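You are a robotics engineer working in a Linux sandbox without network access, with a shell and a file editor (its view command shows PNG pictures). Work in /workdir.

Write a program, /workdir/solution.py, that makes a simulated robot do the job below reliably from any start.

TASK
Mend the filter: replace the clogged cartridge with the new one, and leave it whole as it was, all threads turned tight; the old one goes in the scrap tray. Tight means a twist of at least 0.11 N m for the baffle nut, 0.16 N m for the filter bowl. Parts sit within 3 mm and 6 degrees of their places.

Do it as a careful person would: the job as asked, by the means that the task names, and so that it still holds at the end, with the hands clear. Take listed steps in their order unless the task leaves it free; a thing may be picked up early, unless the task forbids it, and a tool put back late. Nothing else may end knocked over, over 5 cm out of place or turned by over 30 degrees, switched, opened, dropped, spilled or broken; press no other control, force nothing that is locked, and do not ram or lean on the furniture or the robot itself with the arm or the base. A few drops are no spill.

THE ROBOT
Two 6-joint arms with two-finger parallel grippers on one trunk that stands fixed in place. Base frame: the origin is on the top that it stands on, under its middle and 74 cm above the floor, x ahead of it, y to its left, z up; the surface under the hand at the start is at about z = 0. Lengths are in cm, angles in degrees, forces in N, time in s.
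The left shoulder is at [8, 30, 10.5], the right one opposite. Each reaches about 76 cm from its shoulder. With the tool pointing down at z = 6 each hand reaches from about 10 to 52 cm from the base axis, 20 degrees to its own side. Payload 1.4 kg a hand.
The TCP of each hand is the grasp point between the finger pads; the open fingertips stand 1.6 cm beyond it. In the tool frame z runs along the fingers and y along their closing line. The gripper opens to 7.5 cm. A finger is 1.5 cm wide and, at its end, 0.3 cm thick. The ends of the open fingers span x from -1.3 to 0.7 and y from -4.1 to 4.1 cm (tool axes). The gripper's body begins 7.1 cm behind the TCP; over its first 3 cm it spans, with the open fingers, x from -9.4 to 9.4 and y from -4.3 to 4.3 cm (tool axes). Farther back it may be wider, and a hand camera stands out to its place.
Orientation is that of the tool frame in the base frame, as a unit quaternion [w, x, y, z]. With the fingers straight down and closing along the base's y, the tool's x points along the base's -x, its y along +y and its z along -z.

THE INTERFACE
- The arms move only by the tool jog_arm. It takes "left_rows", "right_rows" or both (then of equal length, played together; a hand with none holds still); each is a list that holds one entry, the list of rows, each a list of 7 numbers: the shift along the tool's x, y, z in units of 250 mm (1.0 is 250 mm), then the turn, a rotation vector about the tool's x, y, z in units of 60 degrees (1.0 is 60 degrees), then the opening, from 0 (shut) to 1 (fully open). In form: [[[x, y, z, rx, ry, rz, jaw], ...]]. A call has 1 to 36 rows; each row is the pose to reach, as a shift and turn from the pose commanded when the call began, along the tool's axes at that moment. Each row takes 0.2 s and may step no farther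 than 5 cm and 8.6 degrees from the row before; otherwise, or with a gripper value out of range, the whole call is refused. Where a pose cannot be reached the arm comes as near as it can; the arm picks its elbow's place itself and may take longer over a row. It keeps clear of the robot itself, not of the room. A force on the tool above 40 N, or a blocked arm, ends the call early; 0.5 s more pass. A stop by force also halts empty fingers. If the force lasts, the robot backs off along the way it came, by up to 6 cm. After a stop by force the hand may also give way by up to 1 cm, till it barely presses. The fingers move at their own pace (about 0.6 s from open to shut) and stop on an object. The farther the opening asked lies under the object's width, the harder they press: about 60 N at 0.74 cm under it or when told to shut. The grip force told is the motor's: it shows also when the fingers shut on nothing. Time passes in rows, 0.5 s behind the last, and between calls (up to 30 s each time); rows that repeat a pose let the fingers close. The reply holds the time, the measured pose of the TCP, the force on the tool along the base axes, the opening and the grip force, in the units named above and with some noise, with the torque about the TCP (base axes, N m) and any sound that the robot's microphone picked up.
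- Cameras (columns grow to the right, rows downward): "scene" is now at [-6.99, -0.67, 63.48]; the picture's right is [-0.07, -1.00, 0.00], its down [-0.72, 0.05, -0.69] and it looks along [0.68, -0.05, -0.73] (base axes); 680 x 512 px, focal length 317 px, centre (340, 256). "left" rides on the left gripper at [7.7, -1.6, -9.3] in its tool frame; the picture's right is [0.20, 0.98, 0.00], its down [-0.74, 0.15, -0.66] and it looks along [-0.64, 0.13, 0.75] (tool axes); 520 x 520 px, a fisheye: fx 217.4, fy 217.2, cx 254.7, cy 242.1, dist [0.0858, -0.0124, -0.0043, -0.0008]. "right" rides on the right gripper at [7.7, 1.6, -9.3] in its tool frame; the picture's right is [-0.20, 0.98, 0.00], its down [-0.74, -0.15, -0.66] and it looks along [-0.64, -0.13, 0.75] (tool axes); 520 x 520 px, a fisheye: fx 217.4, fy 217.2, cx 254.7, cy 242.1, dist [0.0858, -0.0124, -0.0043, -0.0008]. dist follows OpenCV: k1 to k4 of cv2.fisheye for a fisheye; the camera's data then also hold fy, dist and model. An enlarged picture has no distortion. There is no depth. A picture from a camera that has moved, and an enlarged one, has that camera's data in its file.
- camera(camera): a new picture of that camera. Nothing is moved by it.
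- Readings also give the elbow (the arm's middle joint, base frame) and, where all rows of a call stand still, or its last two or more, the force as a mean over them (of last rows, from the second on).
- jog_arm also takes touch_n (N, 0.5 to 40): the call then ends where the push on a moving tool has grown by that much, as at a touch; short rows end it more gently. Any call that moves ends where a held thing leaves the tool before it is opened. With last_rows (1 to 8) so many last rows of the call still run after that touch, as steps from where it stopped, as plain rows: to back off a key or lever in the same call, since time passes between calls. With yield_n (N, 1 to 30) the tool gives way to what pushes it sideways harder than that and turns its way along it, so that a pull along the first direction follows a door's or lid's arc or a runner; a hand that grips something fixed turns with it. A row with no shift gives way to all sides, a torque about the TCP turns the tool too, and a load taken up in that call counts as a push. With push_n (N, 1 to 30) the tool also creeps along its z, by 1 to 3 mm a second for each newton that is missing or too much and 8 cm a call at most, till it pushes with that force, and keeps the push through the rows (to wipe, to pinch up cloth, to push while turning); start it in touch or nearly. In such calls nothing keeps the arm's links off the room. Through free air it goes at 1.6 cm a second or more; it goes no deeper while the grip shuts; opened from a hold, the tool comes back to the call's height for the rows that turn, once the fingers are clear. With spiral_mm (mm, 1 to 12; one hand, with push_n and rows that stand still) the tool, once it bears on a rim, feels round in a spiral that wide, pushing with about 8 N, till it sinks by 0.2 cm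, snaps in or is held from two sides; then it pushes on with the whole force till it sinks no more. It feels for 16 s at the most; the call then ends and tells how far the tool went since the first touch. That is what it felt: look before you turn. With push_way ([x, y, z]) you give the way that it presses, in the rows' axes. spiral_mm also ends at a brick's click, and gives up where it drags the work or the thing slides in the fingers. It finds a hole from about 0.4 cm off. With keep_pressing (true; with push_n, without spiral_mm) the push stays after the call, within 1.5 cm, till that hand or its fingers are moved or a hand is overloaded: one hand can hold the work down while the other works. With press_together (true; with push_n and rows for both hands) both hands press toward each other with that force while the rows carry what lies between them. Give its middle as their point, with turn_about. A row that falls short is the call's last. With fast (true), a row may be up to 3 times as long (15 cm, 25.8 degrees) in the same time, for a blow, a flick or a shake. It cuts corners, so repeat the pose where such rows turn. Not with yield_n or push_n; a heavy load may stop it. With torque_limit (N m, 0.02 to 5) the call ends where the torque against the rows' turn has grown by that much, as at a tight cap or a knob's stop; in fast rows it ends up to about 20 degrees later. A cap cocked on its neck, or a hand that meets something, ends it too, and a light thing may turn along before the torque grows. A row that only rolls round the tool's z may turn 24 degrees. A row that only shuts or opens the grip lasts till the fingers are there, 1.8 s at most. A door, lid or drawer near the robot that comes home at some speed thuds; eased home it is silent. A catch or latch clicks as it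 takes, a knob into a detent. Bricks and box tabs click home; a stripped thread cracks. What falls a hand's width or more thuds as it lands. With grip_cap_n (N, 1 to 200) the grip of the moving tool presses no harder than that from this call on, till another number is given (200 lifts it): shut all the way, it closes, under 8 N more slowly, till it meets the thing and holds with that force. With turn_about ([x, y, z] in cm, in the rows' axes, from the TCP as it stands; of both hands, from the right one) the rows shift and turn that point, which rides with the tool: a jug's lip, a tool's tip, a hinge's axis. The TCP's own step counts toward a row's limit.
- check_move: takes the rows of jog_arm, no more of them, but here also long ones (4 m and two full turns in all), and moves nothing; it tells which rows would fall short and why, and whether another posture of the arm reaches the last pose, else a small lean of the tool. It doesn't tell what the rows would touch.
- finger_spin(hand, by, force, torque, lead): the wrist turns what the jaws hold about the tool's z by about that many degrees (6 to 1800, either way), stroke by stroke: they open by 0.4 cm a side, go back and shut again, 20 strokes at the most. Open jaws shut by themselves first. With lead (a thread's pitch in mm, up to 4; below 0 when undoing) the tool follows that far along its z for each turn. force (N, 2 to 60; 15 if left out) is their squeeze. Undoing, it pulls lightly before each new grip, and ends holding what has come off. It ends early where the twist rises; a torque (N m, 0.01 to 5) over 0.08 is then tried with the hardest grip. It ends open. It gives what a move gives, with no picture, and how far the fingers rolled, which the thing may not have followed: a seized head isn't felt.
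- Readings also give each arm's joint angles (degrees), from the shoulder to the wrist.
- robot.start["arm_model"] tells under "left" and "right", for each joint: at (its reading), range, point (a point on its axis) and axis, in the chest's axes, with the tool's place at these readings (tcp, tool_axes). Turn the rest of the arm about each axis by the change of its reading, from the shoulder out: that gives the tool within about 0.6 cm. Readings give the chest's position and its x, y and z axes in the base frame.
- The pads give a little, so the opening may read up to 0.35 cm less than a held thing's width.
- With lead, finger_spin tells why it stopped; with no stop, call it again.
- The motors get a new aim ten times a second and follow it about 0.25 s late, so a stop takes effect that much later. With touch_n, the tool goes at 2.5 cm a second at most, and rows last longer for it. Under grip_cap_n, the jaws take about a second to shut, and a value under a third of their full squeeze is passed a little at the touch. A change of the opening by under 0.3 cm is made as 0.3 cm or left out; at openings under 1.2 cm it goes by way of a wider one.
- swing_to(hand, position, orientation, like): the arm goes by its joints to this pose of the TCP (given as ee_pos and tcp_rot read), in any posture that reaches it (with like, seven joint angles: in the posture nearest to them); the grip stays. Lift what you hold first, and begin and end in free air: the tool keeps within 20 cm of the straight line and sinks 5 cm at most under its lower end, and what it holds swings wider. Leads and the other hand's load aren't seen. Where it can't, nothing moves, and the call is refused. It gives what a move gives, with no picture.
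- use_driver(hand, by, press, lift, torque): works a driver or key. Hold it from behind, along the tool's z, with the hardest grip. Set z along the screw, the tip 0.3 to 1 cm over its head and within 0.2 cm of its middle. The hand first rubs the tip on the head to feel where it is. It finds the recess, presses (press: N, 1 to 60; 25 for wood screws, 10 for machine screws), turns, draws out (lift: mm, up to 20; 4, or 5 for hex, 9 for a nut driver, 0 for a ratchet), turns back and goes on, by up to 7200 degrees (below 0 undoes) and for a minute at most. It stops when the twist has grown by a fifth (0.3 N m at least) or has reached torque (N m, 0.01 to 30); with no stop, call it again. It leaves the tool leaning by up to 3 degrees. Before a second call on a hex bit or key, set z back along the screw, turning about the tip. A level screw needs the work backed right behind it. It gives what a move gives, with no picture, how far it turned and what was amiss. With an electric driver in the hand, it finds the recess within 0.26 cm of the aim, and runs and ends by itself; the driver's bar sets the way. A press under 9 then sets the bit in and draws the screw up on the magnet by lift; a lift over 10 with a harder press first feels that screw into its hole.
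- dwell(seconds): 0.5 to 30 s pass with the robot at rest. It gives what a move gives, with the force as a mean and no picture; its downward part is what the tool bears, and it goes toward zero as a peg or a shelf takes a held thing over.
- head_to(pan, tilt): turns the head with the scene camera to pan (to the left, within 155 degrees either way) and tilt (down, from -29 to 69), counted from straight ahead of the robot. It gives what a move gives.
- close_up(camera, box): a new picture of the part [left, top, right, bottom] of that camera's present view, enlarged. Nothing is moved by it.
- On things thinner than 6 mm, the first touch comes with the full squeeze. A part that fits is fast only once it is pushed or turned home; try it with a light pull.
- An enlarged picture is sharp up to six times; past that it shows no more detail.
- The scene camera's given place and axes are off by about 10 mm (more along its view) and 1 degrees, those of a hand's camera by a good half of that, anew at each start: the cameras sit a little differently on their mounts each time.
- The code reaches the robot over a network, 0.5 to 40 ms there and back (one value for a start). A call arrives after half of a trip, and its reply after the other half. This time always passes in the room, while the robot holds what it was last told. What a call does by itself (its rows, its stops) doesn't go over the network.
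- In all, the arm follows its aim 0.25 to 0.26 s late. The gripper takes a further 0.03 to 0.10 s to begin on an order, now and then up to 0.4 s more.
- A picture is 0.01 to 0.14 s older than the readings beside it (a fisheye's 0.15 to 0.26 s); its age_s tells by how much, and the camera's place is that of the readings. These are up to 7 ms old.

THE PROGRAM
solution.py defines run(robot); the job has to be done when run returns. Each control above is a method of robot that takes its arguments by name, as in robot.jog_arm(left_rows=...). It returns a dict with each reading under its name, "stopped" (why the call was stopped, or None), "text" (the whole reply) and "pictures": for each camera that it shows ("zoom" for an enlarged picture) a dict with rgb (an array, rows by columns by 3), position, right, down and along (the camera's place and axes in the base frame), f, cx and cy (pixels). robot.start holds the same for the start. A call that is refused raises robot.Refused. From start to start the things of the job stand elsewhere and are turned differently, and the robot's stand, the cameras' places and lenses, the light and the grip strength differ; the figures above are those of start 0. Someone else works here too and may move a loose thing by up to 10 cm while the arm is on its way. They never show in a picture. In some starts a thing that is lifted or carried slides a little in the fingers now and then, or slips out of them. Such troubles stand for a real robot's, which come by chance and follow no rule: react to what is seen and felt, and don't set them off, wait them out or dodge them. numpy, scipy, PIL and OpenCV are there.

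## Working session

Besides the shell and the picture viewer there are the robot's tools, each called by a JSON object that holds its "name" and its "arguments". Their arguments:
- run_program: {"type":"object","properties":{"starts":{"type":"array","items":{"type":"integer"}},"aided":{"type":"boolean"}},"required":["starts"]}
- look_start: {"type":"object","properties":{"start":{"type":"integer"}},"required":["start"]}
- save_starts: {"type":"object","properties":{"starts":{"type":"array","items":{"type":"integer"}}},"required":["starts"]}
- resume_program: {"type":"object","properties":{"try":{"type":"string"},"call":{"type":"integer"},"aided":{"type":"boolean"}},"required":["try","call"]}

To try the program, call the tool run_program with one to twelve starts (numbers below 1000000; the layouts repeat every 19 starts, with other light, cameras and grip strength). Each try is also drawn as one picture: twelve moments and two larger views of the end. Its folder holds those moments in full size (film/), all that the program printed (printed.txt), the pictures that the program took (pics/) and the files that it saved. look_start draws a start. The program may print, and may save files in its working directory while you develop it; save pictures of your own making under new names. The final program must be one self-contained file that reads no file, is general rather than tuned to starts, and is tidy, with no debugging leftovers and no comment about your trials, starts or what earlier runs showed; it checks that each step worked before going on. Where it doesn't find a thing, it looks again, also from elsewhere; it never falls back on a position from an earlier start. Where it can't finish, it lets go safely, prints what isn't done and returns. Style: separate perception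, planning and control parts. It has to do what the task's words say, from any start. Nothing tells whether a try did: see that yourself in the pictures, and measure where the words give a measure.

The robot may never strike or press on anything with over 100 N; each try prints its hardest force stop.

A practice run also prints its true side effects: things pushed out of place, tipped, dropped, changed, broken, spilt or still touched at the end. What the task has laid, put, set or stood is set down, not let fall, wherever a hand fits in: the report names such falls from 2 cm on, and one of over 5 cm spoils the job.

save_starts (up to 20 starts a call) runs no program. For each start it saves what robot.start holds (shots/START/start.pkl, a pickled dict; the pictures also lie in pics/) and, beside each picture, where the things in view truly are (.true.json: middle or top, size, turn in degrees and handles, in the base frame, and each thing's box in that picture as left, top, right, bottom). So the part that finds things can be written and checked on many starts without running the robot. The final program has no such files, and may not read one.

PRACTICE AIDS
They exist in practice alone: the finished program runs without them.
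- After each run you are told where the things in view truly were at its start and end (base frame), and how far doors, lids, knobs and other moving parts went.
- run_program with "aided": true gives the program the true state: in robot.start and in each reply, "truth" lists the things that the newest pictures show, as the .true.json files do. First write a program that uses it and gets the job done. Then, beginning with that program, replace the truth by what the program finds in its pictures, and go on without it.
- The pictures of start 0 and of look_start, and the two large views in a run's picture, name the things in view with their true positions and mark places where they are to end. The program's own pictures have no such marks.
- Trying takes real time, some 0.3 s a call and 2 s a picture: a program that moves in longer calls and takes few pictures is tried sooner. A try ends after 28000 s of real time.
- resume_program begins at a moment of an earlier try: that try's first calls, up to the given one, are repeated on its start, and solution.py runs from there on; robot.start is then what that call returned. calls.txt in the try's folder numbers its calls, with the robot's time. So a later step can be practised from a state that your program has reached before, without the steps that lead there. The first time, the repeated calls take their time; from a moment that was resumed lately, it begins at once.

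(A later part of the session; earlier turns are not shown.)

```bash
cd /workdir; cat src/a_head.py src/b_view.py src/c_part.py
```

```text
"""Replaces the clogged cartridge of the air filter on the service board.

Lengths are in cm and angles in degrees unless a name says otherwise.  Poses are
4 x 4 matrices in the board frame: its origin lies on the table under the filter,
x runs to the board's far edge and z up.
"""
from dataclasses import dataclass
from functools import cached_property
from itertools import chain, combinations, product

import cv2
import numpy as np
from scipy.ndimage import gaussian_filter, map_coordinates
from scipy.spatial.transform import Rotation

BOARD_HALF = (11.0, 25.0)
BOARD_TOP = 0.8
TRAY_HALF = (5.5, 4.25)
TRAY_HEIGHT = 2.8
TRAY_FLOOR = 0.4
FULL_OPENING = 7.5
CAMERA = np.array([7.7, 0.0, -9.3])       # about where a hand camera rides on its tool
FINGERTIP = np.array([0.52, 3.9, 1.44])   # the corner of an open finger that its camera sees
FINGER_SECTIONS = [(1.7, -0.7, 0.45), (-1.0, -3.2, 1.4), (-3.2, -6.0, 2.2), (-5.4, -9.5, 2.9)]   # z, back x, thickness
HOLD_BOX = (125, 115, 395, 385)   # the part of a hand camera's picture that shows what the fingers hold
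UP = np.array([0.0, 0.0, 1.0])


class Trouble(Exception):
    """A step of the job that cannot be done."""


class Setback(Trouble):
    """A step that went wrong and may be tried again."""


# ---------------------------------------------------------------- geometry

def rotation(rotvec):
    return cv2.Rodrigues(np.asarray(rotvec, float))[0]


def rotvec_of(matrix):
    return Rotation.from_matrix(matrix[:3, :3]).as_rotvec()


def pose(position=(0, 0, 0), axes=None):
    matrix = np.eye(4)
    matrix[:3, 3] = position
    if axes is not None:
        matrix[:3, :3] = axes
    return matrix


def inverse(matrix):
    return pose(-matrix[:3, 3] @ matrix[:3, :3], matrix[:3, :3].T)


def transform(matrix, points):
    return np.asarray(points, float) @ matrix[:3, :3].T + matrix[:3, 3]


def unit(vectors):
    return vectors / np.maximum(np.linalg.norm(vectors, axis=-1, keepdims=True), 1e-12)


def nudged(matrix, step):
    """The pose shifted by step[:3] and turned in place by step[3:] (radians)."""
    return pose(matrix[:3, 3] + step[:3], rotation(step[3:]) @ matrix[:3, :3])


def difference(goal, start):
    """The step that nudges start to goal."""
    return np.r_[goal[:3, 3] - start[:3, 3], rotvec_of(goal[:3, :3] @ start[:3, :3].T)]


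def raised(matrix, height):
    return pose(height * UP) @ matrix


def upright(position, yaw=0.0):
    return pose(position, rotation(np.radians(yaw) * UP))


def yaw_of(matrix):
    return np.degrees(np.arctan2(-matrix[0, 1], matrix[1, 1]))


def tool_pose(position, yaw, lean):
    """Fingers down, the camera behind the heading yaw, the tips leaning out along it."""
    axes = np.diag([-1.0, 1.0, -1.0]) @ rotation([0.0, -np.radians(lean), 0.0])
    return upright(position, yaw) @ pose(axes=axes)


def line(start, goal, stride, turn=7.5):
    """Poses from start (left out) to goal, so many centimetres and degrees apart at most."""
    spin = np.radians(yaw_of(goal) - yaw_of(start)) * np.r_[0, 0, 0, UP]
    step = difference(nudged(goal, -spin), start)
    angle = np.degrees(np.linalg.norm(spin) + np.linalg.norm(step[3:]))
    count = int(max(np.linalg.norm(step[:3]) / stride, angle / turn)) + 1
    return [nudged(nudged(start, step * k / count), spin * k / count) for k in range(1, count + 1)]


def is_on_axis(point):
    """Whether a point lies on or over the filter."""
    return np.hypot(*point[:2]) < 1.5


def box_distance(beyond):
    """The signed distance to a box, from how far a point lies beyond each pair of its faces."""
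    return np.linalg.norm(np.maximum(beyond, 0), axis=-1) + np.minimum(beyond.max(axis=-1), 0)


def cross_matrix(v):
    return np.array([[0, -v[2], v[1]], [v[2], 0, -v[0]], [-v[1], v[0], 0]])


# -------------------------------------------------------------- perception

class View:
    """A picture with its camera's model and pose."""

    def __init__(self, picture, camera_pose=None):
        self.rgb = picture["rgb"]
        self.focal = np.array([picture["f"], picture.get("fy", picture["f"])])
        self.centre = np.array([picture["cx"], picture["cy"]]) - 0.5
        self.dist = picture.get("dist")
        axes = np.array([picture["right"], picture["down"], picture["along"]]).T
        self.told = pose(picture["position"], Rotation.from_matrix(axes).as_matrix())
        self.pose = self.told if camera_pose is None else camera_pose
        self.smooth = gaussian_filter(self.rgb.astype(np.float32), (0.8, 0.8, 0)) + 4
        self.hidden = cv2.dilate(np.uint8(self.smooth.max(axis=-1) < 10), np.ones((7, 7))) > 0
        self.board_colour = None

    def pixels(self, in_camera):
        if self.dist is None:
            flat = in_camera[..., :2] / np.maximum(in_camera[..., 2:], 1e-3)
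        else:
            radius = np.hypot(in_camera[..., 0], in_camera[..., 1]) + 1e-9
            angle = np.arctan2(radius, in_camera[..., 2])
            bend = np.polyval([*self.dist[::-1], 1.0], np.minimum(angle, 1.4) ** 2)
            flat = in_camera[..., :2] * (angle * bend / radius)[..., None]
        return flat * self.focal + self.centre

    def project(self, points, camera_pose=None):
        camera_pose = self.pose if camera_pose is None else camera_pose
        return self.pixels(transform(inverse(camera_pose), points))

    def sample(self, pixels):
        """Smoothed colours at these pixels; black outside the picture."""
        where = [pixels[..., 1], pixels[..., 0]]
        return np.stack([map_coordinates(self.smooth[..., c], where, order=1, cval=4.0)
                         for c in range(3)], axis=-1)

    def hide(self, points):
        """Leaves what lies behind the hull of these points out of all fits."""
        pixels = np.int32(np.round(np.clip(self.project(points), -4000, 4000)))
        self.hidden |= cv2.fillConvexPoly(np.zeros(self.hidden.shape, np.uint8), cv2.convexHull(pixels), 1) > 0

    def hide_fingers(self, tool, opening):
        for side in (-1, 1):
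            sections = [[(x, side * (opening / 2 + y), z) for x in (back, 0.8) for y in (-0.05, thick)]
                        for z, back, thick in FINGER_SECTIONS]
            for near, far in zip(sections, sections[1:]):
                self.hide(transform(tool, near + far))

    def measure_board_colour(self):
        pixels = self.project(plane_grid((0, 0), 10, 24, BOARD_TOP, 1.0).reshape(-1, 3))
        is_open = map_coordinates(self.hidden, pixels.T[::-1], order=0, cval=1) == 0
        return np.median(self.sample(pixels[is_open]), axis=0)

    @cached_property
    def tones(self):
        """How light and how warm each pixel is, compared with the board; NaN where hidden."""
        colours = self.smooth / self.board_colour
        tones = np.float32(np.stack([np.log(colours).mean(axis=-1), warmth(colours)], axis=-1))
        tones[self.hidden] = np.nan
        return tones

    def resample(self, points):
        """The picture as it falls on a grid of points."""
        pixels = self.project(points).astype(np.float32)
        return cv2.remap(self.smooth, pixels[..., 0], pixels[..., 1], cv2.INTER_LINEAR,
                         borderValue=(4, 4, 4))


def warmth(colours):
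    """About 0 on the board, below -0.4 on the blue table, above 0.7 on the yellow tray."""
    return np.log(colours[..., 0] / colours[..., 2])


def plane_grid(centre, half_x, half_y, height, step):
    x, y = np.meshgrid(np.arange(-half_x, half_x + step / 2, step),
                       np.arange(-half_y, half_y + step / 2, step), indexing="ij")
    return np.stack([centre[0] + x, centre[1] + y, np.full_like(x, height)], axis=-1)


def rectangle(half, height, step):
    """Points along the sides of a level rectangle, and the outward direction at each."""
    points, outward = [], []
    for axis, sign in product((0, 1), (-1, 1)):
        along = np.arange(-half[1 - axis] + step, half[1 - axis] - 0.8 * step, step)
        side = np.full((len(along), 3), height)
        side[:, axis], side[:, 1 - axis] = sign * half[axis], along
        points.append(side)
        outward.append(np.tile(sign * np.eye(3)[axis], (len(along), 1)))
    return np.vstack(points), np.vstack(outward)


def image_normals(view, points, outward, tangents):
    """Where edge points fall in the picture, and the outward normal of the edge there."""
    pixels = view.project(points)
    along = unit(view.project(points + 0.01 * tangents) - pixels)
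    normals = np.c_[along[:, 1], -along[:, 0]]
    away = ((view.project(points + 0.01 * outward) - pixels) * normals).sum(axis=1)
    return pixels, normals * np.where(away < 0, -1.0, 1.0)[:, None]


def peak_offsets(strength, offsets):
    """For each row: the offset of its highest peak, between samples, and that peak's height."""
    rows = np.arange(len(strength))
    best = strength[:, 1:-1].argmax(axis=1) + 1
    before, top, after = (strength[rows, best + k] for k in (-1, 0, 1))
    shift = 0.5 * (before - after) / np.minimum(before - 2 * top + after, -1e-6)
    is_peak = (before > 0) & (after > 0) & (top >= before) & (top >= after)
    return offsets[best] + np.clip(shift, -1, 1) * (offsets[1] - offsets[0]), top * is_peak


def robust_step(residuals, size, scale, stiffness):
    """One Gauss-Newton step that discounts outliers; also the residuals and the information."""
    now = residuals(np.zeros(size))
    slopes = np.array([(residuals(1e-4 * e) - now) / 1e-4 for e in np.eye(size)]).T
    weights = 1 / (1 + (now / scale) ** 2)
    information = slopes.T @ (slopes * weights[:, None]) + np.diag(stiffness)
    return -np.linalg.solve(information, slopes.T @ (weights * now)), now, information


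def locate_camera(view, reach):
    """Sets the view's pose from the board's edges, sought up to reach pixels away.

    Returns the covariance of that pose, or None if the edges were not found.
    """
    points, outward = rectangle(BOARD_HALF, BOARD_TOP, 0.5)
    tangents = np.cross(UP, outward)
    spans = [span for span in (36, 24, 14, 8) if span <= reach] + [5, 3, 3]
    for span in spans:
        pixels, normals = image_normals(view, points, outward, tangents)
        offsets = np.arange(-span - 4, span + 4.1, 0.5)
        colours = view.sample(pixels[:, None] + offsets[:, None] * normals[:, None])
        tint, lit = warmth(colours), colours.max(axis=-1) > 22
        inner, outer = tint[:, :-12], tint[:, 12:]
        is_rim = ((inner > -0.25) & (inner < 0.5) & (outer < inner - 0.22)
                  & lit[:, :-12] & lit[:, 12:])
        fall = (colours[:, 5:-7, 0] - colours[:, 7:-5, 0]) * is_rim
        found, height = peak_offsets(fall, offsets[6:-6])
        seen = height > 4
        if seen.sum() < 40:
            return None
        targets = (pixels + found[:, None] * normals)[seen]

        def misses(step):
            moved = view.project(points[seen], nudged(view.pose, step))
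            return ((moved - targets) * normals[seen]).sum(axis=1)

        for scale in (span / 2, span / 4, span / 8):
            step, miss, information = robust_step(misses, 6, scale, [1] * 3 + [100] * 3)
            view.pose = nudged(view.pose, step)
    if (np.abs(miss) < 0.5).sum() < max(40, 0.6 * seen.sum()):
        return None
    return 0.5 ** 2 * np.linalg.inv(information)


def find_board(view):
    """The board's pose in the robot's base frame, from a picture of the scene camera."""
    step, centre = 0.5, (36.0, 0.0)
    tint = np.clip(warmth(view.resample(plane_grid(centre, 40, 60, BOARD_TOP, step))), -0.5, -0.1)
    points, outward = rectangle(BOARD_HALF, BOARD_TOP, 0.5)
    best = (-np.inf, None)
    for yaw in np.arange(-30, 31, 3):
        turn = rotation(np.radians(yaw) * UP)
        kernel = np.zeros((101, 131), np.float32)
        for side in (-1, 1):
            cells = np.round((points + side * outward) @ turn.T / step).astype(int)
            np.add.at(kernel, (cells[:, 0] + 50, cells[:, 1] + 65), -side)
        score = cv2.filter2D(tint, -1, kernel)
        i, j = np.unravel_index(score.argmax(), score.shape)
        if score[i, j] > best[0]:
            best = (score[i, j], pose([centre[0] - 40 + i * step, -60 + j * step, 0], turn))
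    view.pose = inverse(best[1]) @ view.told
    if locate_camera(view, 14) is None:
        return None
    tilted = view.told @ inverse(view.pose)
    sight = tilted[:3, 3] - view.told[:3, 3]
    foot = view.told[:3, 3] - sight * view.told[2, 3] / sight[2]
    return pose(foot, rotation(np.arctan2(tilted[1, 0], tilted[0, 0]) * UP))


def find_camera_mount(view):
    """The hand camera's pose on the tool, from the tips of the open fingers.

    The view's pose must be the nominal mount.  Returns None if the tips do not agree.
    """
    camera, middle = view.pose[:3, 3], FINGERTIP * [1, 0, 1]
    across = np.array([0.0, 1.0, 0.0])
    onward = np.cross(across, unit((middle - camera) * [1, 0, 1]))
    a, b = np.meshgrid(np.arange(-256, 256) * 0.025, np.arange(80, -88, -1) * 0.025)
    grid = middle + a[..., None] * across + b[..., None] * onward
    brightness = view.resample(grid).max(axis=-1)
    sights = []
    for half in (np.s_[:, :256], np.s_[:, 256:]):
        patch = brightness[half]
        level = (np.percentile(patch[-25:], 12) + np.median(patch[:70])) / 2
        for _ in range(2):
            dark = cv2.morphologyEx(np.uint8(patch < level), cv2.MORPH_OPEN, np.ones((5, 5)))
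            count, labels = cv2.connectedComponents(dark)
            sizes = np.bincount(labels[-1], minlength=count)[1:]
            if not sizes.any():
                return None
            rows, columns = np.nonzero(labels == sizes.argmax() + 1)
            top = rows.min()
            tip, shank = rows < top + 8, (rows > top + 10) & (rows < top + 25)
            column = int(columns[tip].mean())
            if top < 15 or not shank.any() or not 15 <= column <= 240:
                return None
            level = (np.median(patch[rows[shank], columns[shank]])
                     + np.median(patch[top - 14:top - 5, column - 15:column + 15])) / 2
        sights.append(unit(grid[half][rows[tip], columns[tip]].mean(axis=0) - camera))
    tips = [FINGERTIP * [1, -1, 1], FINGERTIP]
    crosswise = [np.eye(3) - np.outer(sight, sight) for sight in sights]
    place = np.linalg.solve(sum(crosswise), sum(m @ tip for m, tip in zip(crosswise, tips)))
    if np.linalg.norm(crosswise[0] @ (place - tips[0])) > 0.09 or np.linalg.norm(place - camera) > 3:
        return None
    return pose(place, view.pose[:3, :3])



# A tone: how light and how warm a surface is beside the board, and the spread of each.
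BLUE = (-0.55, -0.8, 0.3, 0.25)
CLEAR = (0.0, -0.26, 0.3, 0.1)
BLACK = (-1.15, -0.42, 0.3, 0.3)
BROWN = (-0.65, 0.25, 0.35, 0.15)
WHITE = (0.4, -0.08, 0.3, 0.06)
YELLOW = (-0.35, 0.8, 0.6, 0.28)
ANY = (0.0, 0.0, np.inf, np.inf)
EDGE_CONTRAST = (0.1, 0.06)


@dataclass(frozen=True, eq=False)
class Part:
    """A round part: cylinders (radius, foot, top, tone) on its own z axis, and how it is held."""
    name: str
    cylinders: tuple
    seat: float             # the height of its foot in the finished filter
    hold: float             # how far above its foot it is gripped
    depth: float            # how far beyond the TCP the fingers take it
    width: float            # the opening that the gripper reads on it
    squeeze: float          # N
    score: float            # the least outline score at which it counts as seen
    bore: float = 0.0       # the radius of a hole in its top that shows as an edge

    @property
    def radius(self):
        return max(cylinder[0] for cylinder in self.cylinders)

    @property
    def height(self):
        return max(cylinder[2] for cylinder in self.cylinders)

    def rims(self):
        """Points round the foot and the top of each cylinder."""
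        angles = np.linspace(0, 2 * np.pi, 12, endpoint=False)
        return np.array([(radius * np.cos(angle), radius * np.sin(angle), height)
                         for radius, foot, top, _ in self.cylinders for height in (foot, top) for angle in angles])

    def distance(self, points):
        beyond = np.c_[np.hypot(points[:, 0], points[:, 1]), np.abs(points[:, 2] - self.height / 2)]
        return box_distance(beyond - (self.radius, self.height / 2))

    def outline(self, eyes):
        """The silhouette seen from each eye: points, the outward directions, the tones inside."""
        points, outward, tones = [], [], []
        bearing = np.arctan2(eyes[:, 1:2], eyes[:, 0:1])
        distance, level = np.hypot(eyes[:, 1:2], eyes[:, 0:1]), eyes[:, 2:]
        spread = np.linspace(-0.94, 0.94, 14)

        def add(radius, angles, heights, sideways, upward, tone):
            angles, heights, upward = np.broadcast_arrays(bearing + angles, heights, upward)
            cos, sin = np.cos(angles), np.sin(angles)
            points.append(np.stack([radius * cos, radius * sin, heights], axis=-1))
            outward.append(np.stack([sideways * cos, sideways * sin, upward], axis=-1))
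            tones.extend([tone] * angles.shape[1])

        for radius, foot, top, tone in self.cylinders:
            graze = np.arccos(np.minimum(radius / distance, 0.999))
            count = int(np.clip(5 * (top - foot) / radius, 1, 12))
            for side in (-1, 1):
                add(radius, side * graze, foot + (top - foot) * (np.arange(count) + 0.5) / count, 1, 0, tone)
            for height, upward in ((foot, -1), (top, 1)):
                if height in (0, self.height):
                    is_cap_seen = upward * (level - height) > 0
                    angles = np.where(is_cap_seen, np.pi + spread * (np.pi - graze), spread * graze)
                    add(radius, angles, height, 1, upward, tone)
        add(radius, spread * graze, self.height, 1, -1, ANY)
        if self.bore:
            add(self.bore, np.linspace(0, 2 * np.pi, 14, endpoint=False), self.height, -1, 0, tone)
        return np.concatenate(points, axis=1), np.concatenate(outward, axis=1), np.array(tones)


class Tray:
    """The scrap tray, an open box with its long side along its own x."""
    name = "scrap tray"
    height = TRAY_HEIGHT
    radius = TRAY_HALF[0]
    score = 0.5

    @staticmethod
    def rims():
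        return np.vstack([rectangle(TRAY_HALF, height, 0.7)[0] for height in (0.0, TRAY_HEIGHT)])

    @staticmethod
    def distance(points):
        from_wall = np.abs(box_distance(np.abs(points[:, :2]) - TRAY_HALF) + 0.15) - 0.15
        return box_distance(np.c_[from_wall, points[:, 2] - TRAY_HEIGHT])

    @staticmethod
    def outline(eyes):
        points, outward = rectangle(TRAY_HALF, 0.0, 1.0)
        is_far = ((eyes[:, None] - points) * outward).sum(axis=-1, keepdims=True) < 0
        points = points + np.where(is_far, TRAY_HEIGHT * UP, -0.3 * outward)
        return points, outward + (2 * is_far - 1) * UP, np.tile(YELLOW, (len(outward), 1))


GUARD = Part("bowl guard", ((2.6, 0.0, 5.8, BLUE),),
             seat=5.0, hold=4.1, depth=0.6, width=5.1, squeeze=30, score=0.3)
BOWL = Part("filter bowl", ((1.97, 0.0, 0.6, CLEAR), (2.2, 0.6, 6.3, CLEAR),
                            (0.66, 8.15, 8.6, BLACK), (0.38, 8.6, 9.4, BLACK)),
            seat=4.3, hold=3.7, depth=0.6, width=4.3, squeeze=25, score=0.25)
NUT = Part("baffle nut", ((1.6, 0.0, 0.3, BLACK), (1.22, 0.3, 1.5, BLACK)),
           seat=8.3, hold=1.22, depth=1.1, width=2.4, squeeze=28, score=0.3)
OLD = Part("clogged cartridge", ((1.3, 0.0, 3.4, BROWN),),
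           seat=4.9, hold=2.3, depth=0.6, width=2.55, squeeze=15, score=0.25)
NEW = Part("new cartridge", ((1.3, 0.0, 3.4, WHITE),),
           seat=4.9, hold=2.3, depth=0.6, width=2.55, squeeze=15, score=0.28, bore=0.75)
TRAY = Tray()


def outline_scores(view, part, poses, gap, edges=0.0):
    """For each pose of the part: how well its outline shows, from -1 to 1.

    The tones are compared gap centimetres inside and outside the outline.  edges is the
    share that any edge along the outline earns, whatever its tones.
    """
    to_camera = inverse(view.pose) @ poses
    turns, shifts = to_camera[:, :3, :3], to_camera[:, :3, 3]
    points, outward, tones = part.outline(-np.einsum("nij,ni->nj", turns, shifts))
    points = points @ turns.transpose(0, 2, 1) + shifts[:, None]
    outward, sight = outward @ turns.transpose(0, 2, 1), unit(points)
    outward = unit(outward - sight * (outward * sight).sum(axis=-1, keepdims=True))

    def tones_at(direction):
        pixels = np.float32(view.pixels(points + gap * direction))
        return cv2.remap(view.tones, pixels, None, cv2.INTER_LINEAR, borderValue=(np.nan, np.nan))

    def unlikeness(seen):
        return np.minimum(np.linalg.norm((seen - tones[:, :2]) / tones[:, 2:], axis=-1), 3.0)

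    inside, outside = tones_at(-outward), tones_at(outward)
    contrast = np.tanh(unlikeness(outside) - unlikeness(inside))
    if edges:
        along = np.cross(sight, outward)
        across, lengthwise = (np.linalg.norm(change / EDGE_CONTRAST, axis=-1)
                              for change in (outside - inside, tones_at(along) - tones_at(-along)))
        sharpness = (across - lengthwise) / (across + 1)
        contrast = (1 - edges) * contrast + edges * sharpness
    return np.nansum(contrast, axis=1) / np.maximum(np.isfinite(contrast).sum(axis=1), 0.6 * len(tones))


def fit_part(view, part, start, spans, pivot=(0, 0, 0), edges=0.4):
    """The pose near start where the part's outline shows best, and its score.

    spans tells how far it may lie off along its own axes and be turned about them.
    """
    spans = np.array(spans, float)
    lever = np.array([1, 1, 1, *[np.radians(max(part.height / 2, part.radius))] * 3])
    pixel = np.linalg.norm(start[:3, 3] - view.pose[:3, 3]) / view.focal[0]
    finest = max(0.05, 0.02 * part.radius, 1.3 * pixel)
    chance = np.random.default_rng(0)
    steps = np.vstack([0 * spans, chance.uniform(-1, 1, (300 * np.count_nonzero(spans), 6)) * spans])
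    for gap in np.maximum([0.2, 0.15, 0.11, 0.08, 0.06, 0, 0, 0], finest):
        poses = np.tile(np.eye(4), (len(steps), 1, 1))
        poses[:, :3, :3] = Rotation.from_rotvec(steps[:, 3:], degrees=True).as_matrix()
        poses[:, :3, 3] = steps[:, :3] + pivot - poses[:, :3, :3] @ pivot
        poses = start @ poses
        scores = outline_scores(view, part, poses, gap, edges)
        order = np.argsort(-scores)
        best = steps[order[:24]]
        scatter = np.cov(best.T) + np.diag((spans > 0) * (0.15 * gap / lever) ** 2)
        fresh = best[chance.integers(0, 12, 300)] + chance.multivariate_normal(np.zeros(6), scatter, 300)
        steps = np.vstack([best, 0 * spans, np.clip(fresh, -spans, spans)])
    return poses[order[0]], scores[order[0]]


def search_part(view, part, stances, spots):
    """The best pose of the part in one of these stances on one of these spots, and its score."""
    candidates = []
    for stance in stances:
        poses = np.tile(stance, (len(spots), 1, 1))
        poses[:, :3, 3] += spots
        scores = outline_scores(view, part, poses, 0.25 * np.sqrt(part.radius))
        candidates += [(scores[k], poses[k]) for k in np.argsort(-scores)[:4]]
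    candidates.sort(key=lambda candidate: -candidate[0])
    fits = [fit_part(view, part, start, (0, 0, 0.2, 0, 0, 0) if is_on_axis(start[:3, 3]) else level_spans(part, start, 0.6))
            for _, start in candidates[:4]]
    return max(fits, key=lambda fit: fit[1])


def level_spans(part, part_pose, shift):
    """The spans of a fit in which the part only slides and turns on what it rests on."""
    upward = np.abs(part_pose[2, :3]) > 0.7
    shows_turn = part is TRAY or not upward[2]
    return [*(shift * ~upward), *(12 * upward * shows_turn)]


def head_rise(before, after):
    """How far the filter's head has risen between two pictures of one camera."""
    angles = np.linspace(-1.2, 1.2, 90) + np.arctan2(before.pose[1, 3], before.pose[0, 3])
    ring = np.c_[np.cos(angles), np.sin(angles), 0 * angles]
    ring *= 2.6 / np.abs(ring).max(axis=1, keepdims=True)
    wall = ring[:, None] + np.linspace(2.7, 4.4, 24)[:, None] * UP

    def texture(view, rise):
        light = np.log(view.resample(wall + rise * UP).sum(axis=-1))
        return unit((light - light.mean(axis=1, keepdims=True)).ravel())

    rises = np.arange(-0.3, 1.2, 0.025)
    return rises[np.argmax([texture(before, 0) @ texture(after, rise) for rise in rises])]
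```

```bash
cd /workdir; cat src/d_arm.py src/d_plan.py
```

```text
# ---------------------------------------------------------------- planning

class Kinematics:
    """One arm's joints, placed in the board frame."""

    MOVING = [0, 1, 3, 4, 5, 6]
    STIFFNESS = np.array([300, 300, 300, 18, 13, 13])   # N m per radian

    def __init__(self, model, chest):
        self.home = np.radians(model["at"])[self.MOVING]
        self.low, self.high = np.radians(model["range"])[self.MOVING].T
        self.points = transform(chest, model["point"])[self.MOVING]
        self.axes = unit(np.array(model["axis"])[self.MOVING] @ chest[:3, :3].T)
        tool_axes = Rotation.from_matrix(np.array(model["tool_axes"]).T).as_matrix()
        self.tool = chest @ pose(model["tcp"], tool_axes)

    def forward(self, joints):
        """The tool's pose and the Jacobian at these joint angles (radians)."""
        link, points, axes = np.eye(4), np.empty((6, 3)), np.empty((6, 3))
        for i, (point, axis) in enumerate(zip(self.points, self.axes)):
            points[i], axes[i] = transform(link, point), link[:3, :3] @ axis
            turn = rotation(axis * (joints[i] - self.home[i]))
            link = link @ pose(point - turn @ point, turn)
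        tool = link @ self.tool
        return tool, np.vstack([np.cross(axes, tool[:3, 3] - points).T, axes.T])

    def solve(self, goal, joints):
        """The joint angles for a pose, from a guess and without regard to their ranges."""
        weights = np.array([1, 1, 1, 20, 20, 20])
        for _ in range(40):
            tool, jacobian = self.forward(joints)
            miss, jacobian = difference(goal, tool) * weights, jacobian * weights[:, None]
            if np.linalg.norm(miss) < 0.01:
                return joints
            step = jacobian.T @ np.linalg.solve(jacobian @ jacobian.T + 0.3 * np.eye(6), miss)
            joints = joints + step * min(1.0, 0.5 / np.abs(step).max())
        return None

    def heading(self, point):
        """The yaw of the way from the shoulder to a point."""
        x, y, _ = point - self.points[0]
        return np.degrees(np.arctan2(y, x))

    def margin(self, goal):
        """How far a pose keeps from the joints' limits, a stretched elbow and the arm's own stand; 1 is ample."""
        guess = self.home.copy()
        guess[0] = np.radians(self.heading(goal[:3, 3] - 22 * goal[:3, 2])) * self.axes[0, 2]
        joints = self.solve(goal, guess)
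        if joints is None:
            return -9.0
        from_stand = np.linalg.norm((transform(goal, CAMERA) - self.points[0])[:2])
        from_limits = np.degrees(min(*(joints - self.low), *(self.high - joints), joints[2] - 0.7))
        return min(from_limits / 10, (from_stand - 11) / 3)

    def strained(self, reading, joints, force):
        """The command under which the soft joints make the tool exert a force at this reading."""
        tool, jacobian = self.forward(joints)
        return reading @ inverse(tool) @ self.forward(joints + force @ jacobian[:3] / 100 / self.STIFFNESS)[0]


@dataclass(eq=False)
class Posture:
    """An arm's joints at one moment, and how the tool answers there to errors of the joints and the stand."""
    joints: np.ndarray
    moves: int
    by_joints: np.ndarray
    by_stand: np.ndarray

    @classmethod
    def of(cls, arm, joints, moves):
        tool, jacobian = arm.forward(joints)
        stand = np.block([[np.eye(3), -cross_matrix(tool[:3, 3])], [np.zeros((3, 3)), np.eye(3)]])
        return cls(joints, moves, jacobian, stand * [1.5, 1.5, 0.3, 0.005, 0.005, 0.02])

    def gap(self, other):
        return np.degrees(np.linalg.norm(self.joints - other.joints))

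    def covariance(self, other):
        """How the tool's error in this posture goes with that in another."""
        gap, age = self.gap(other), abs(self.moves - other.moves)
        spread = (2.0 ** 2 + 0.5 ** 2 * np.exp(-0.5 * (gap / 60) ** 2)
                  + 0.2 ** 2 * np.exp(-0.5 * (gap / 20) ** 2) * 0.85 ** age)
        return (spread * np.radians(1) ** 2 * self.by_joints @ other.by_joints.T
                + (1 + 0.03 * 0.995 ** age) * self.by_stand @ other.by_stand.T)


@dataclass(eq=False)
class Fix:
    """A measurement: in this posture, slopes times the tool's error gave these values."""
    posture: Posture
    slopes: np.ndarray
    values: np.ndarray
    noise: np.ndarray

    def repeats(self, other):
        return len(self.values) == len(other.values) and self.posture.gap(other.posture) < 2


class PoseError:
    """How far the tool truly lies from its reading: a Gaussian process over the postures."""

    def __init__(self):
        self.fixes = []
        self.weights = []

    def learn(self, new):
        self.fixes = [fix for fix in self.fixes if not new.repeats(fix)][-39:] + [new]
        gram = np.block([[a.slopes @ a.posture.covariance(b.posture) @ b.slopes.T + (a.noise if a is b else 0)
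                          for b in self.fixes] for a in self.fixes])
        weights = np.linalg.solve(gram, np.concatenate([fix.values for fix in self.fixes]))
        shares = np.split(weights, np.cumsum([len(fix.values) for fix in self.fixes]))
        self.weights = [share @ fix.slopes for fix, share in zip(self.fixes, shares)]

    def predict(self, posture):
        return sum((posture.covariance(fix.posture) @ weight for fix, weight in zip(self.fixes, self.weights)),
                   np.zeros(6))




STUD_TOP = 9.5
HEAD_BOXES = np.array([(3.65, 3.65, 1.9), (2.6, 2.6, 5.0), (1.4, 4.2, 4.4), (0.3, 0.3, STUD_TOP)])   # half x, half y, top
LEANS = (20, 28, 36)
HOVER = 1.0             # the gap under a part or a fingertip before it comes down


def gripper_points(side, opening):
    """Points on the fingers, their racks, the wrist and the camera, in the tool frame."""
    def solid(near, far, sections):
        return [(x, y, z) for x0, x1, y0, y1, z in np.linspace(near, far, sections)
                for x in np.linspace(x0, x1, int((x1 - x0) / 1.5) + 2)
                for y in np.linspace(y0, y1, int(abs(y1 - y0) / 1.5) + 2)]

    half = opening / 2
    rack, lens = max(half + 2.7, 7 - half), -1.6 if side == "left" else 1.6
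    points = []
    for sign in (-1, 1):
        points += solid((-0.6, 0.7, sign * half, sign * (half + 0.35), 1.6),
                        (-9.5, 0.7, sign * half, sign * (half + 2.7), -5.4), 7)
    points += solid((-9.5, 0.7, -rack, rack, -5.8), (-9.5, 0.7, -rack, rack, -7.1), 2)
    points += solid((-7.4, -1.4, -3, 3, -9), (-7.4, -1.4, -3, 3, -24), 6)
    points += solid((6, 9.4, lens - 1.6, lens + 1.6, -7.7), (6, 9.4, lens - 1.6, lens + 1.6, -11), 3)
    return np.vstack([points, np.linspace((-1, 0, -12), (7, lens, -9.3), 6)])


def opening_for(part):
    return min(part.width + 2.2, FULL_OPENING)


def nominal_hold(part, lean):
    """The part's pose in the tool frame when it is gripped upright at this lean."""
    return pose([0, 0, part.depth]) @ inverse(tool_pose(part.hold * UP, 0, lean))


def holding(hold, foot, yaw):
    """The tool pose with this yaw that stands a part, so held, upright at foot."""
    return upright(foot, yaw - yaw_of(inverse(hold))) @ inverse(hold)


class Scene:
    """Where the things are that no hand carries, and how far a shape keeps from them."""

    def __init__(self):
        self.places = {part: upright(part.seat * UP) for part in (OLD, NUT, BOWL, GUARD)}

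    def foot(self, thing):
        return self.places[thing][:3, 3].copy()

    def is_mounted(self, thing):
        return thing in self.places and is_on_axis(self.foot(thing))

    def is_scrapped(self, part):
        return np.all(np.abs(transform(inverse(self.places[TRAY]), self.foot(part))[:2]) < TRAY_HALF)

    def top(self):
        """The height of the filter as far as it is built up."""
        return max([STUD_TOP] + [self.foot(part)[2] + part.height for part in self.places if self.is_mounted(part)])

    def clearance(self, points, ignoring=None):
        """ignoring is a loose part that is about to be touched."""
        x, y, z = points.T
        gaps = [z + 0.8, 0.89 * (11.5 + 0.5 * z - x), np.maximum(34 - np.abs(y), z - 15)]
        gaps += [box_distance(np.abs(points) - box) for box in HEAD_BOXES]
        gaps += [thing.distance(transform(inverse(place), points))
                 for thing, place in self.places.items() if thing is not ignoring]
        return min(gap.min() for gap in gaps)

    def route(self, shape, start, goal):
        """Poses that take the shape from start to goal as low as it safely goes, like a taut string."""
        path = [start] + line(start, goal, 1.5)
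        heights = []
        for tool in path:
            points = transform(tool, shape)
            rise = next((rise for rise in np.arange(0, 20, 0.5) if self.clearance(points + rise * UP) > 0.9), 20)
            heights.append(tool[2, 3] + rise + 0.5 * (rise > 0))
        taut = list(heights)
        for i, j in combinations(range(len(path)), 2):
            taut[i:j + 1] = np.maximum(taut[i:j + 1], np.linspace(heights[i], heights[j], j + 1 - i))
        return [raised(tool, height - tool[2, 3]) for tool, height in zip(path, taut)] + [goal]


class Planner:
    """Chooses hands, grips and places; a merit of 1 means ample room and reach."""

    def __init__(self, scene, arms):
        self.scene, self.arms = scene, arms
        self.failures = []      # the hand, the place and the yaw of approaches that came to nothing

    def best_yaw(self, side, part, hold, foot):
        """The merit and the yaw of the best way to take or leave a part that stands at foot."""
        arm = self.arms[side]
        if is_on_axis(foot):
            tool = holding(hold, foot, arm.heading(foot))
            lift = self.scene.top() + HOVER - foot[2]
            return min(1.0, arm.margin(tool), arm.margin(raised(tool, lift))), arm.heading(foot)
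        sight = np.linspace(CAMERA, transform(hold, part.height / 2 * UP), 8)
        shape = np.vstack([gripper_points(side, opening_for(part)), sight])
        options = []
        for swing in range(-90, 91, 15):
            yaw = arm.heading(foot) + swing
            tool = holding(hold, foot, yaw)
            points = transform(tool, shape)
            room = min(self.scene.clearance(points + rise * UP, part) for rise in (0, 2, 4, 6))
            failed = sum(hand == side and np.linalg.norm(place - foot) < 2 and abs(angle - yaw) < 20
                         for hand, place, angle in self.failures)
            options.append((min(room / 2, 1.0) - abs(swing) / 900 - 0.3 * failed, yaw, tool))
        best = (-np.inf, None)
        for room, yaw, tool in sorted(options, key=lambda option: -option[0]):
            if room > best[0]:
                merit = min(room, arm.margin(tool), arm.margin(raised(tool, part.height + 2)))
                best = max(best, (merit, yaw), key=lambda option: option[0])
        return best

    def choose(self, part, feet, favourite="left"):
        """The merit, the hand and the lean that serve the part best at all of these places."""
        best = (-np.inf, None, None)
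        for side, lean in product(sorted(self.arms, key=lambda side: side != favourite), LEANS):
            cost = (lean - LEANS[0]) / 100 + 0.2 * (side != favourite)
            if 1 - cost > best[0]:
                merit = min(self.best_yaw(side, part, nominal_hold(part, lean), foot)[0] for foot in feet)
                best = max(best, (merit - cost, side, lean), key=lambda option: option[0])
        return best

    def parking_spot(self, side, part, hold):
        """A free spot on the board that this hand reaches and that leaves the other parts within reach."""
        scene = self.scene
        spots = plane_grid((-0.5, 0), 7, 21, BOARD_TOP, 1.75).reshape(-1, 3)
        room = [(np.hypot(*spots.T[:2]) - HEAD_BOXES[0, 0] - part.radius) / (4.5 + 0.3 * part.height),
                (np.hypot(*(spots - self.arms[side].points[0]).T[:2]) - 17) / 8]
        for thing, place in scene.places.items():
            if not scene.is_mounted(thing):
                gap = thing.distance(transform(inverse(place), spots + UP)) - part.radius
                inside = thing is TRAY and np.all(np.abs(transform(inverse(place), spots)[:, :2]) < TRAY_HALF, axis=1)
                room.append(np.where(inside, 0, gap) / (3.5 + 0.35 * max(part.height, thing.height)))
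        rank = np.minimum(np.min(room, axis=0), 1) - np.linalg.norm(spots - (-2, 9, 0), axis=1) / 200
        errands = [(OLD, self.tray_spot())]
        if NEW in scene.places and not scene.is_mounted(NEW):
            errands.append((NEW, scene.foot(NEW)))

        def access():
            return np.array([self.choose(other, [foot])[0] for other, foot in errands])

        best, unhindered = (-np.inf, None), access()
        for k in np.argsort(-rank)[:90]:
            if rank[k] < best[0]:
                break
            merit = min(rank[k], self.best_yaw(side, part, hold, spots[k])[0])
            if merit > best[0]:
                scene.places[part] = pose(spots[k])
                merit = min(merit, 1.1 + (access() - unhindered).min())
                del scene.places[part]
            best = max(best, (merit, spots[k]), key=lambda option: option[0])
        return best[1]

    def tray_spot(self):
        return self.scene.foot(TRAY) + TRAY_FLOOR * UP


def seating_offsets(yaw):
    """Small level shifts to try a part at, the likeliest first; errors are greatest along the hand's yaw."""
    grid = [(0.15 * (i + j % 2 / 2), 0.13 * j, 0) for i in range(-4, 5) for j in range(-3, 4)]
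    return transform(upright((0, 0, 0), yaw), sorted(grid, key=lambda shift: np.hypot(shift[0], 1.5 * shift[1]))[:27])
```

```bash
cd /workdir; cat src/e_hand.py src/dbg.py
```

```text
# ----------------------------------------------------------------- control

CONTACT = 4.0           # N that a resting tool reads only when it presses on something


class Link:
    """Calls the robot and keeps its latest readings."""

    def __init__(self, robot):
        self.robot = robot
        self.readings = dict(robot.start)

    def call(self, control, **arguments):
        reply = getattr(self.robot, control)(**arguments)
        self.readings.update(reply)
        return reply

    def picture(self, camera, box=None):
        if box is None:
            return self.call("camera", camera=camera)["pictures"][camera]
        return self.call("close_up", camera=camera, box=[int(edge) for edge in box])["pictures"]["zoom"]

    def jog(self, plans, rest=2, **options):
        """Sends each hand through its poses (as it would read them) and lets it rest so many rows."""
        rows = {f"{hand.side}_rows": [hand.rows(poses + poses[-1:] * rest)] for hand, poses in plans.items()}
        reply = self.call("jog_arm", **rows, **options)
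        for hand, poses in plans.items():
            hand.moves += 1
            hand.aim = hand.read_pose() if reply["stopped"] else poses[-1]
            debug_play(hand, poses, reply, options)
        return reply


class Hand:
    """One arm, steered by where its camera says the tool truly is."""

    def __init__(self, link, side, board):
        self.link, self.side = link, side
        self.from_base = inverse(board)
        start = link.robot.start
        chest = pose(start["chest position"], np.array(start["chest axes"]).T)
        self.arm = Kinematics(start["arm_model"][side], self.from_base @ chest)
        self.error = PoseError()
        self.moves = 0
        self.opening = FULL_OPENING
        self.mount = inverse(self.read_pose()) @ self.from_base @ View(start["pictures"][side]).told
        self.board_colour = None
        self.aim = self.read_pose()
        self.load = None        # the part in the fingers
        self.hold = None        # its pose in the tool frame

    def reading(self, name):
        return self.link.readings[f"{self.side}_{name}"]

    def joints(self):
        return np.radians(self.reading("joint angles"))[Kinematics.MOVING]

    def read_pose(self):
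        w, x, y, z = self.reading("tcp_rot")
        return self.from_base @ pose(self.reading("ee_pos"), Rotation.from_quat([x, y, z, w]).as_matrix())

    def posture(self, joints=None):
        return Posture.of(self.arm, self.joints() if joints is None else joints, self.moves)

    def pose(self):
        """Where the tool truly is."""
        return nudged(self.read_pose(), self.error.predict(self.posture()))

    def foot(self):
        """Where the foot of the held part is."""
        return (self.pose() @ self.hold)[:3, 3]

    def shape(self):
        points = gripper_points(self.side, max(self.reading("gripper_width"), self.opening))
        return np.vstack([points, transform(self.hold, self.load.rims())]) if self.load else points

    def view(self, box=None):
        view = View(self.link.picture(self.side, box), self.pose() @ self.mount)
        view.hide_fingers(self.pose(), self.reading("gripper_width"))
        view.board_colour = self.board_colour
        return view

    def look(self):
        """Takes a picture and learns from the board's edges in it where the tool truly is."""
        view = self.view()
        is_first = not self.error.fixes
        covariance = locate_camera(view, 36 if len(self.error.fixes) < 2 else 8)
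        tool = view.pose @ inverse(self.mount)
        debug_fix(self, tool, covariance)
        if covariance is not None and (is_first or np.linalg.norm((tool - self.pose())[:3, 3]) < 1.2):
            lever = np.eye(6)
            lever[:3, 3:] = -cross_matrix(tool[:3, 3] - view.pose[:3, 3])
            noise = lever @ covariance @ lever.T + np.diag([0.015] * 3 + [0.001] * 3) ** 2
            self.error.learn(Fix(self.posture(), np.eye(6), difference(tool, self.read_pose()), noise))
            if is_first:
                view.board_colour = self.board_colour = view.measure_board_colour()
        view.pose = self.pose() @ self.mount
        return view

    def correct(self, seen, truly):
        """Learns from a point that is seen beside its true place how far off the tool lies sideways."""
        tool, posture = self.pose(), self.posture()
        across = tool[:3, 1]
        slopes = np.r_[across, np.cross(seen - tool[:3, 3], across)][None]
        self.error.learn(Fix(posture, slopes, slopes @ self.error.predict(posture) + across @ (truly - seen), 0.07 ** 2))

    def calibrate_mount(self):
        mount = find_camera_mount(View(self.link.picture(self.side, (135, 150, 375, 290)), self.mount))
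        debug("mount", None if mount is None else (mount - self.mount)[:3, 3].round(2))
        if mount is not None:
            self.mount = mount
        return mount is not None

    def rows(self, poses):
        steps = [inverse(self.aim) @ reading for reading in poses]
        return [[*(step[:3, 3] / 25).tolist(), *(np.degrees(rotvec_of(step)) / 60).tolist(),
                 self.opening / FULL_OPENING] for step in steps]

    def move(self, *goals, stride=2.5, loaded=False, rest=2, **options):
        """Moves the tool on straight lines through true poses.

        Unless the tool is loaded, the move also makes up for what it lags behind its last aim.
        """
        if not loaded:
            self.aim = self.read_pose()
        joints = self.joints()
        last = nudged(self.aim, self.error.predict(self.posture(joints)))
        readings = []
        for goal in goals:
            for tool in line(last, goal, stride):
                for _ in range(2):
                    reading = nudged(tool, -self.error.predict(self.posture(joints)))
                    solved = self.arm.solve(reading, joints)
                    joints = joints if solved is None else solved
                readings.append(reading)
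            last = goal
        while True:
            batch, readings = readings[:32], readings[32:]
            reply = self.link.jog({self: batch}, 0 if readings else rest, **options)
            if self.load and self.reading("gripper_width") < self.load.width - 0.6:
                part, self.load = self.load, None
                raise Setback(f"the {part.name} slipped out of the fingers")
            if reply["stopped"] or not readings:
                return reply

    def settle(self, goal, within=0.07):
        """Corrects the tool's pose a few times; returns how far from the goal it stays."""
        for tries_left in range(4, -1, -1):
            miss = difference(goal, self.pose())
            distance = np.linalg.norm(miss[:3])
            if not tries_left or distance < within and np.degrees(np.linalg.norm(miss[3:])) < 1:
                return distance
            self.move(goal)

    def push(self, way):
        """How hard the resting tool presses in a direction."""
        return -self.from_base[:3, :3] @ self.reading("mean force") @ way

    def creep(self, goal):
        """Goes towards the goal in small steps; true if the tool met something and stopped there."""
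        way = unit((goal - self.pose())[:3, 3])
        self.aim = self.read_pose()
        for tool in line(self.pose(), goal, 0.15):
            self.move(tool, stride=0.06, loaded=True)
            if self.push(way) > CONTACT:
                return True
        return False

    def approach(self, goal):
        """Goes to the goal at a slow pace; true if the tool met something and stopped there.

        The joints' friction can pass for a touch, so each stop is tested at rest.
        """
        for touch in (6, 8, 10, 13, 16):
            if not self.move(goal, stride=0.5, touch_n=touch)["stopped"]:
                return False
            if self.creep(line(self.pose(), goal, 0.15)[:3][-1]):
                break
        return True

    def set_jaws(self, opening, force=200):
        self.opening = opening
        self.link.jog({self: [self.aim]}, rest=0, grip_cap_n=force)
        return self.reading("gripper_width")

    def grasp(self, part, place):
        """Shuts the fingers, which centre it between them, on a part that stands at this place."""
        width = self.set_jaws(0, part.squeeze)
        if not -0.4 < width - part.width < 0.85:
            raise Setback(f"the fingers missed the {part.name}")
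        hold = inverse(self.pose()) @ place
        self.load, self.hold = part, pose((0, -transform(hold, part.hold * UP)[1], 0)) @ hold

    def release(self, opening):
        self.load = None
        self.set_jaws(opening)

    def pressing(self, reading, force):
        """The command that presses down with a force near this reading, allowing for what has given way."""
        given = np.clip(self.read_pose()[2, 3] - reading[2, 3], -1.5, 1.0)
        return self.arm.strained(raised(reading, given), self.joints(), -force * UP)


import pickle, time, builtins
def print(*a, **k):
    with open("log.txt", "a") as f: builtins.print(*a, **k, file=f)
    if a and str(a[0]).startswith(("TROUBLE", "SETBACK", "NOT DONE", "DONE")): builtins.print(" ".join(map(str, a))[:110])
def debug_end(job):
    pass
LOG = []
NAMES = {"new cartridge": "cartridge"}
DBG = dict(link=None, verbose=True)
def debug(*a):
    print(*a)
def show(step):
    return "[%.2f %.2f %.2f|%.1f %.1f %.1f]" % (*step[:3], *np.degrees(step[3:]))
def show_pose(m):
    yaw = yaw_of(m)
    t = rotation(np.radians(-yaw) * UP) @ m[:3, 2]
    return "[%.2f %.2f %.2f y%.0f l%.0f s%.0f]" % (*m[:3, 3], yaw, np.degrees(np.arcsin(t[0])), np.degrees(np.arcsin(t[1])))
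def true_thing(name):
    link = DBG["link"]
    tr = link.readings.get("truth") or []
    c = next((t["centre"] for t in tr if t["name"] == "filter service board"), None)
    if c is not None: link.origin = np.array([c[0], c[1], 0])
    for t in tr:
        if t["name"] == NAMES.get(name, name) and "centre" in t:
            return np.array(t["centre"]) - link.origin, t
def true_text(thing, place):
    t = true_thing(thing.name)
    if not t: return ""
    return "ERR %s y%s t%s" % ((transform(place, [0, 0, thing.height / 2]) - t[0]).round(2), t[1]["yaw"], t[1]["tilt"])
def extras(reply):
    keep = [l for l in reply["text"].split("\n") if not l.startswith(("left_", "right_", "chest", "head pan", "left joints", "right joints", "t:", "stops so far"))]
    return " / ".join(keep).replace("the force on the tool changed by as much as was asked", "TOUCH").split("; the commanded")[0] + "".join(" !" + l for l in keep if "heard" in l)
def debug_play(h, poses, reply, options):
    f = reply.get(h.side + "_mean force", h.reading("ft_force"))
    print("  ", h.side[0], "t%.0f" % reply["t"], len(poses), show_pose(h.pose()), "lag", show(difference(h.read_pose(), poses[-1])), "F %.0f %.0f %.1f" % tuple(f), "Tz", h.reading("torque")[2], "w", h.reading("gripper_width"), "%.0f" % h.reading("finger_force"), extras(reply)[:200])
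def debug_fix(h, tool, cov):
    print("  fix", h.side[0], "FAILED" if cov is None else show(difference(tool, h.pose())) + " sd %.2f" % np.sqrt(np.trace(cov[:3, :3])))
def record(name, job, view, **more):
    h = job.active
    LOG.append(dict(name=name, rgb=view.rgb, focal=view.focal, centre=view.centre, dist=view.dist, cam=view.pose, hidden=np.packbits(view.hidden), colour=view.board_colour, truth=job.link.readings.get("truth"), origin=getattr(job.link, "origin", None), t=job.link.readings["t"], **more))
    with open("log.pkl", "ab") as f: pickle.dump(LOG.pop(), f)
def debug_fit(what, job, thing, place, score, view):
    print(" ", what.upper(), thing.name, place[:3, 3].round(2), "score %.2f" % score, true_text(thing, place))
    record(what, job, view, part=thing.name, place=place, score=score)
def debug_hold(job, hand, view, expected, place, score):
    d = inverse(expected) @ place
    print("  HOLD", hand.load.name, d[:3, 3].round(2), np.degrees(rotvec_of(d))[:2].round(1), "score %.2f" % score, "expected", true_text(hand.load, expected), "fit", true_text(hand.load, place))
    record("hold", job, view, part=hand.load.name, place=place, score=score, expected=expected, tool=hand.pose())
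def debug_rise(job, rise):
    t = true_thing("filter head")
    print("  RISE %.2f" % rise, t[0].round(2) if t else "")
def debug_seat(job, hand, offset, yaw, rest):
    back = upright((0, 0, 0), -yaw)
    print("  SEAT", hand.load.name, transform(back, offset)[:2].round(2), "at", transform(back, hand.foot())[:2].round(2), "above rest %.2f" % (hand.foot()[2] - rest), true_text(hand.load, hand.pose() @ hand.hold))
def debug_begin(job):
    DBG["link"] = job.link; true_thing("x")
def debug_step(job, what, part):
    t = true_thing("filter head")
    print("STEP", what, part.name if part else "", "t%.0f" % job.link.readings["t"], "cpu %.0f" % time.process_time(), "head", (t[0].round(2), t[1]["yaw"], t[1]["tilt"]) if t else "")
def debug_trouble(job, trouble, word):
    print(word, trouble, "t%.0f" % job.link.readings["t"])
    if not job.hands: return
    for v in ([job.active.view()] if job.active else []) + [job.scene_view()]:
        record("trouble", job, v, part="")
    for n in ("bowl guard", "filter bowl", "baffle nut", "cartridge", "clogged cartridge", "filter head", "scrap tray"):
        t = true_thing(n)
        if t: print("  TRUE", n, t[0].round(1), t[1]["yaw"], t[1]["tilt"])
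```

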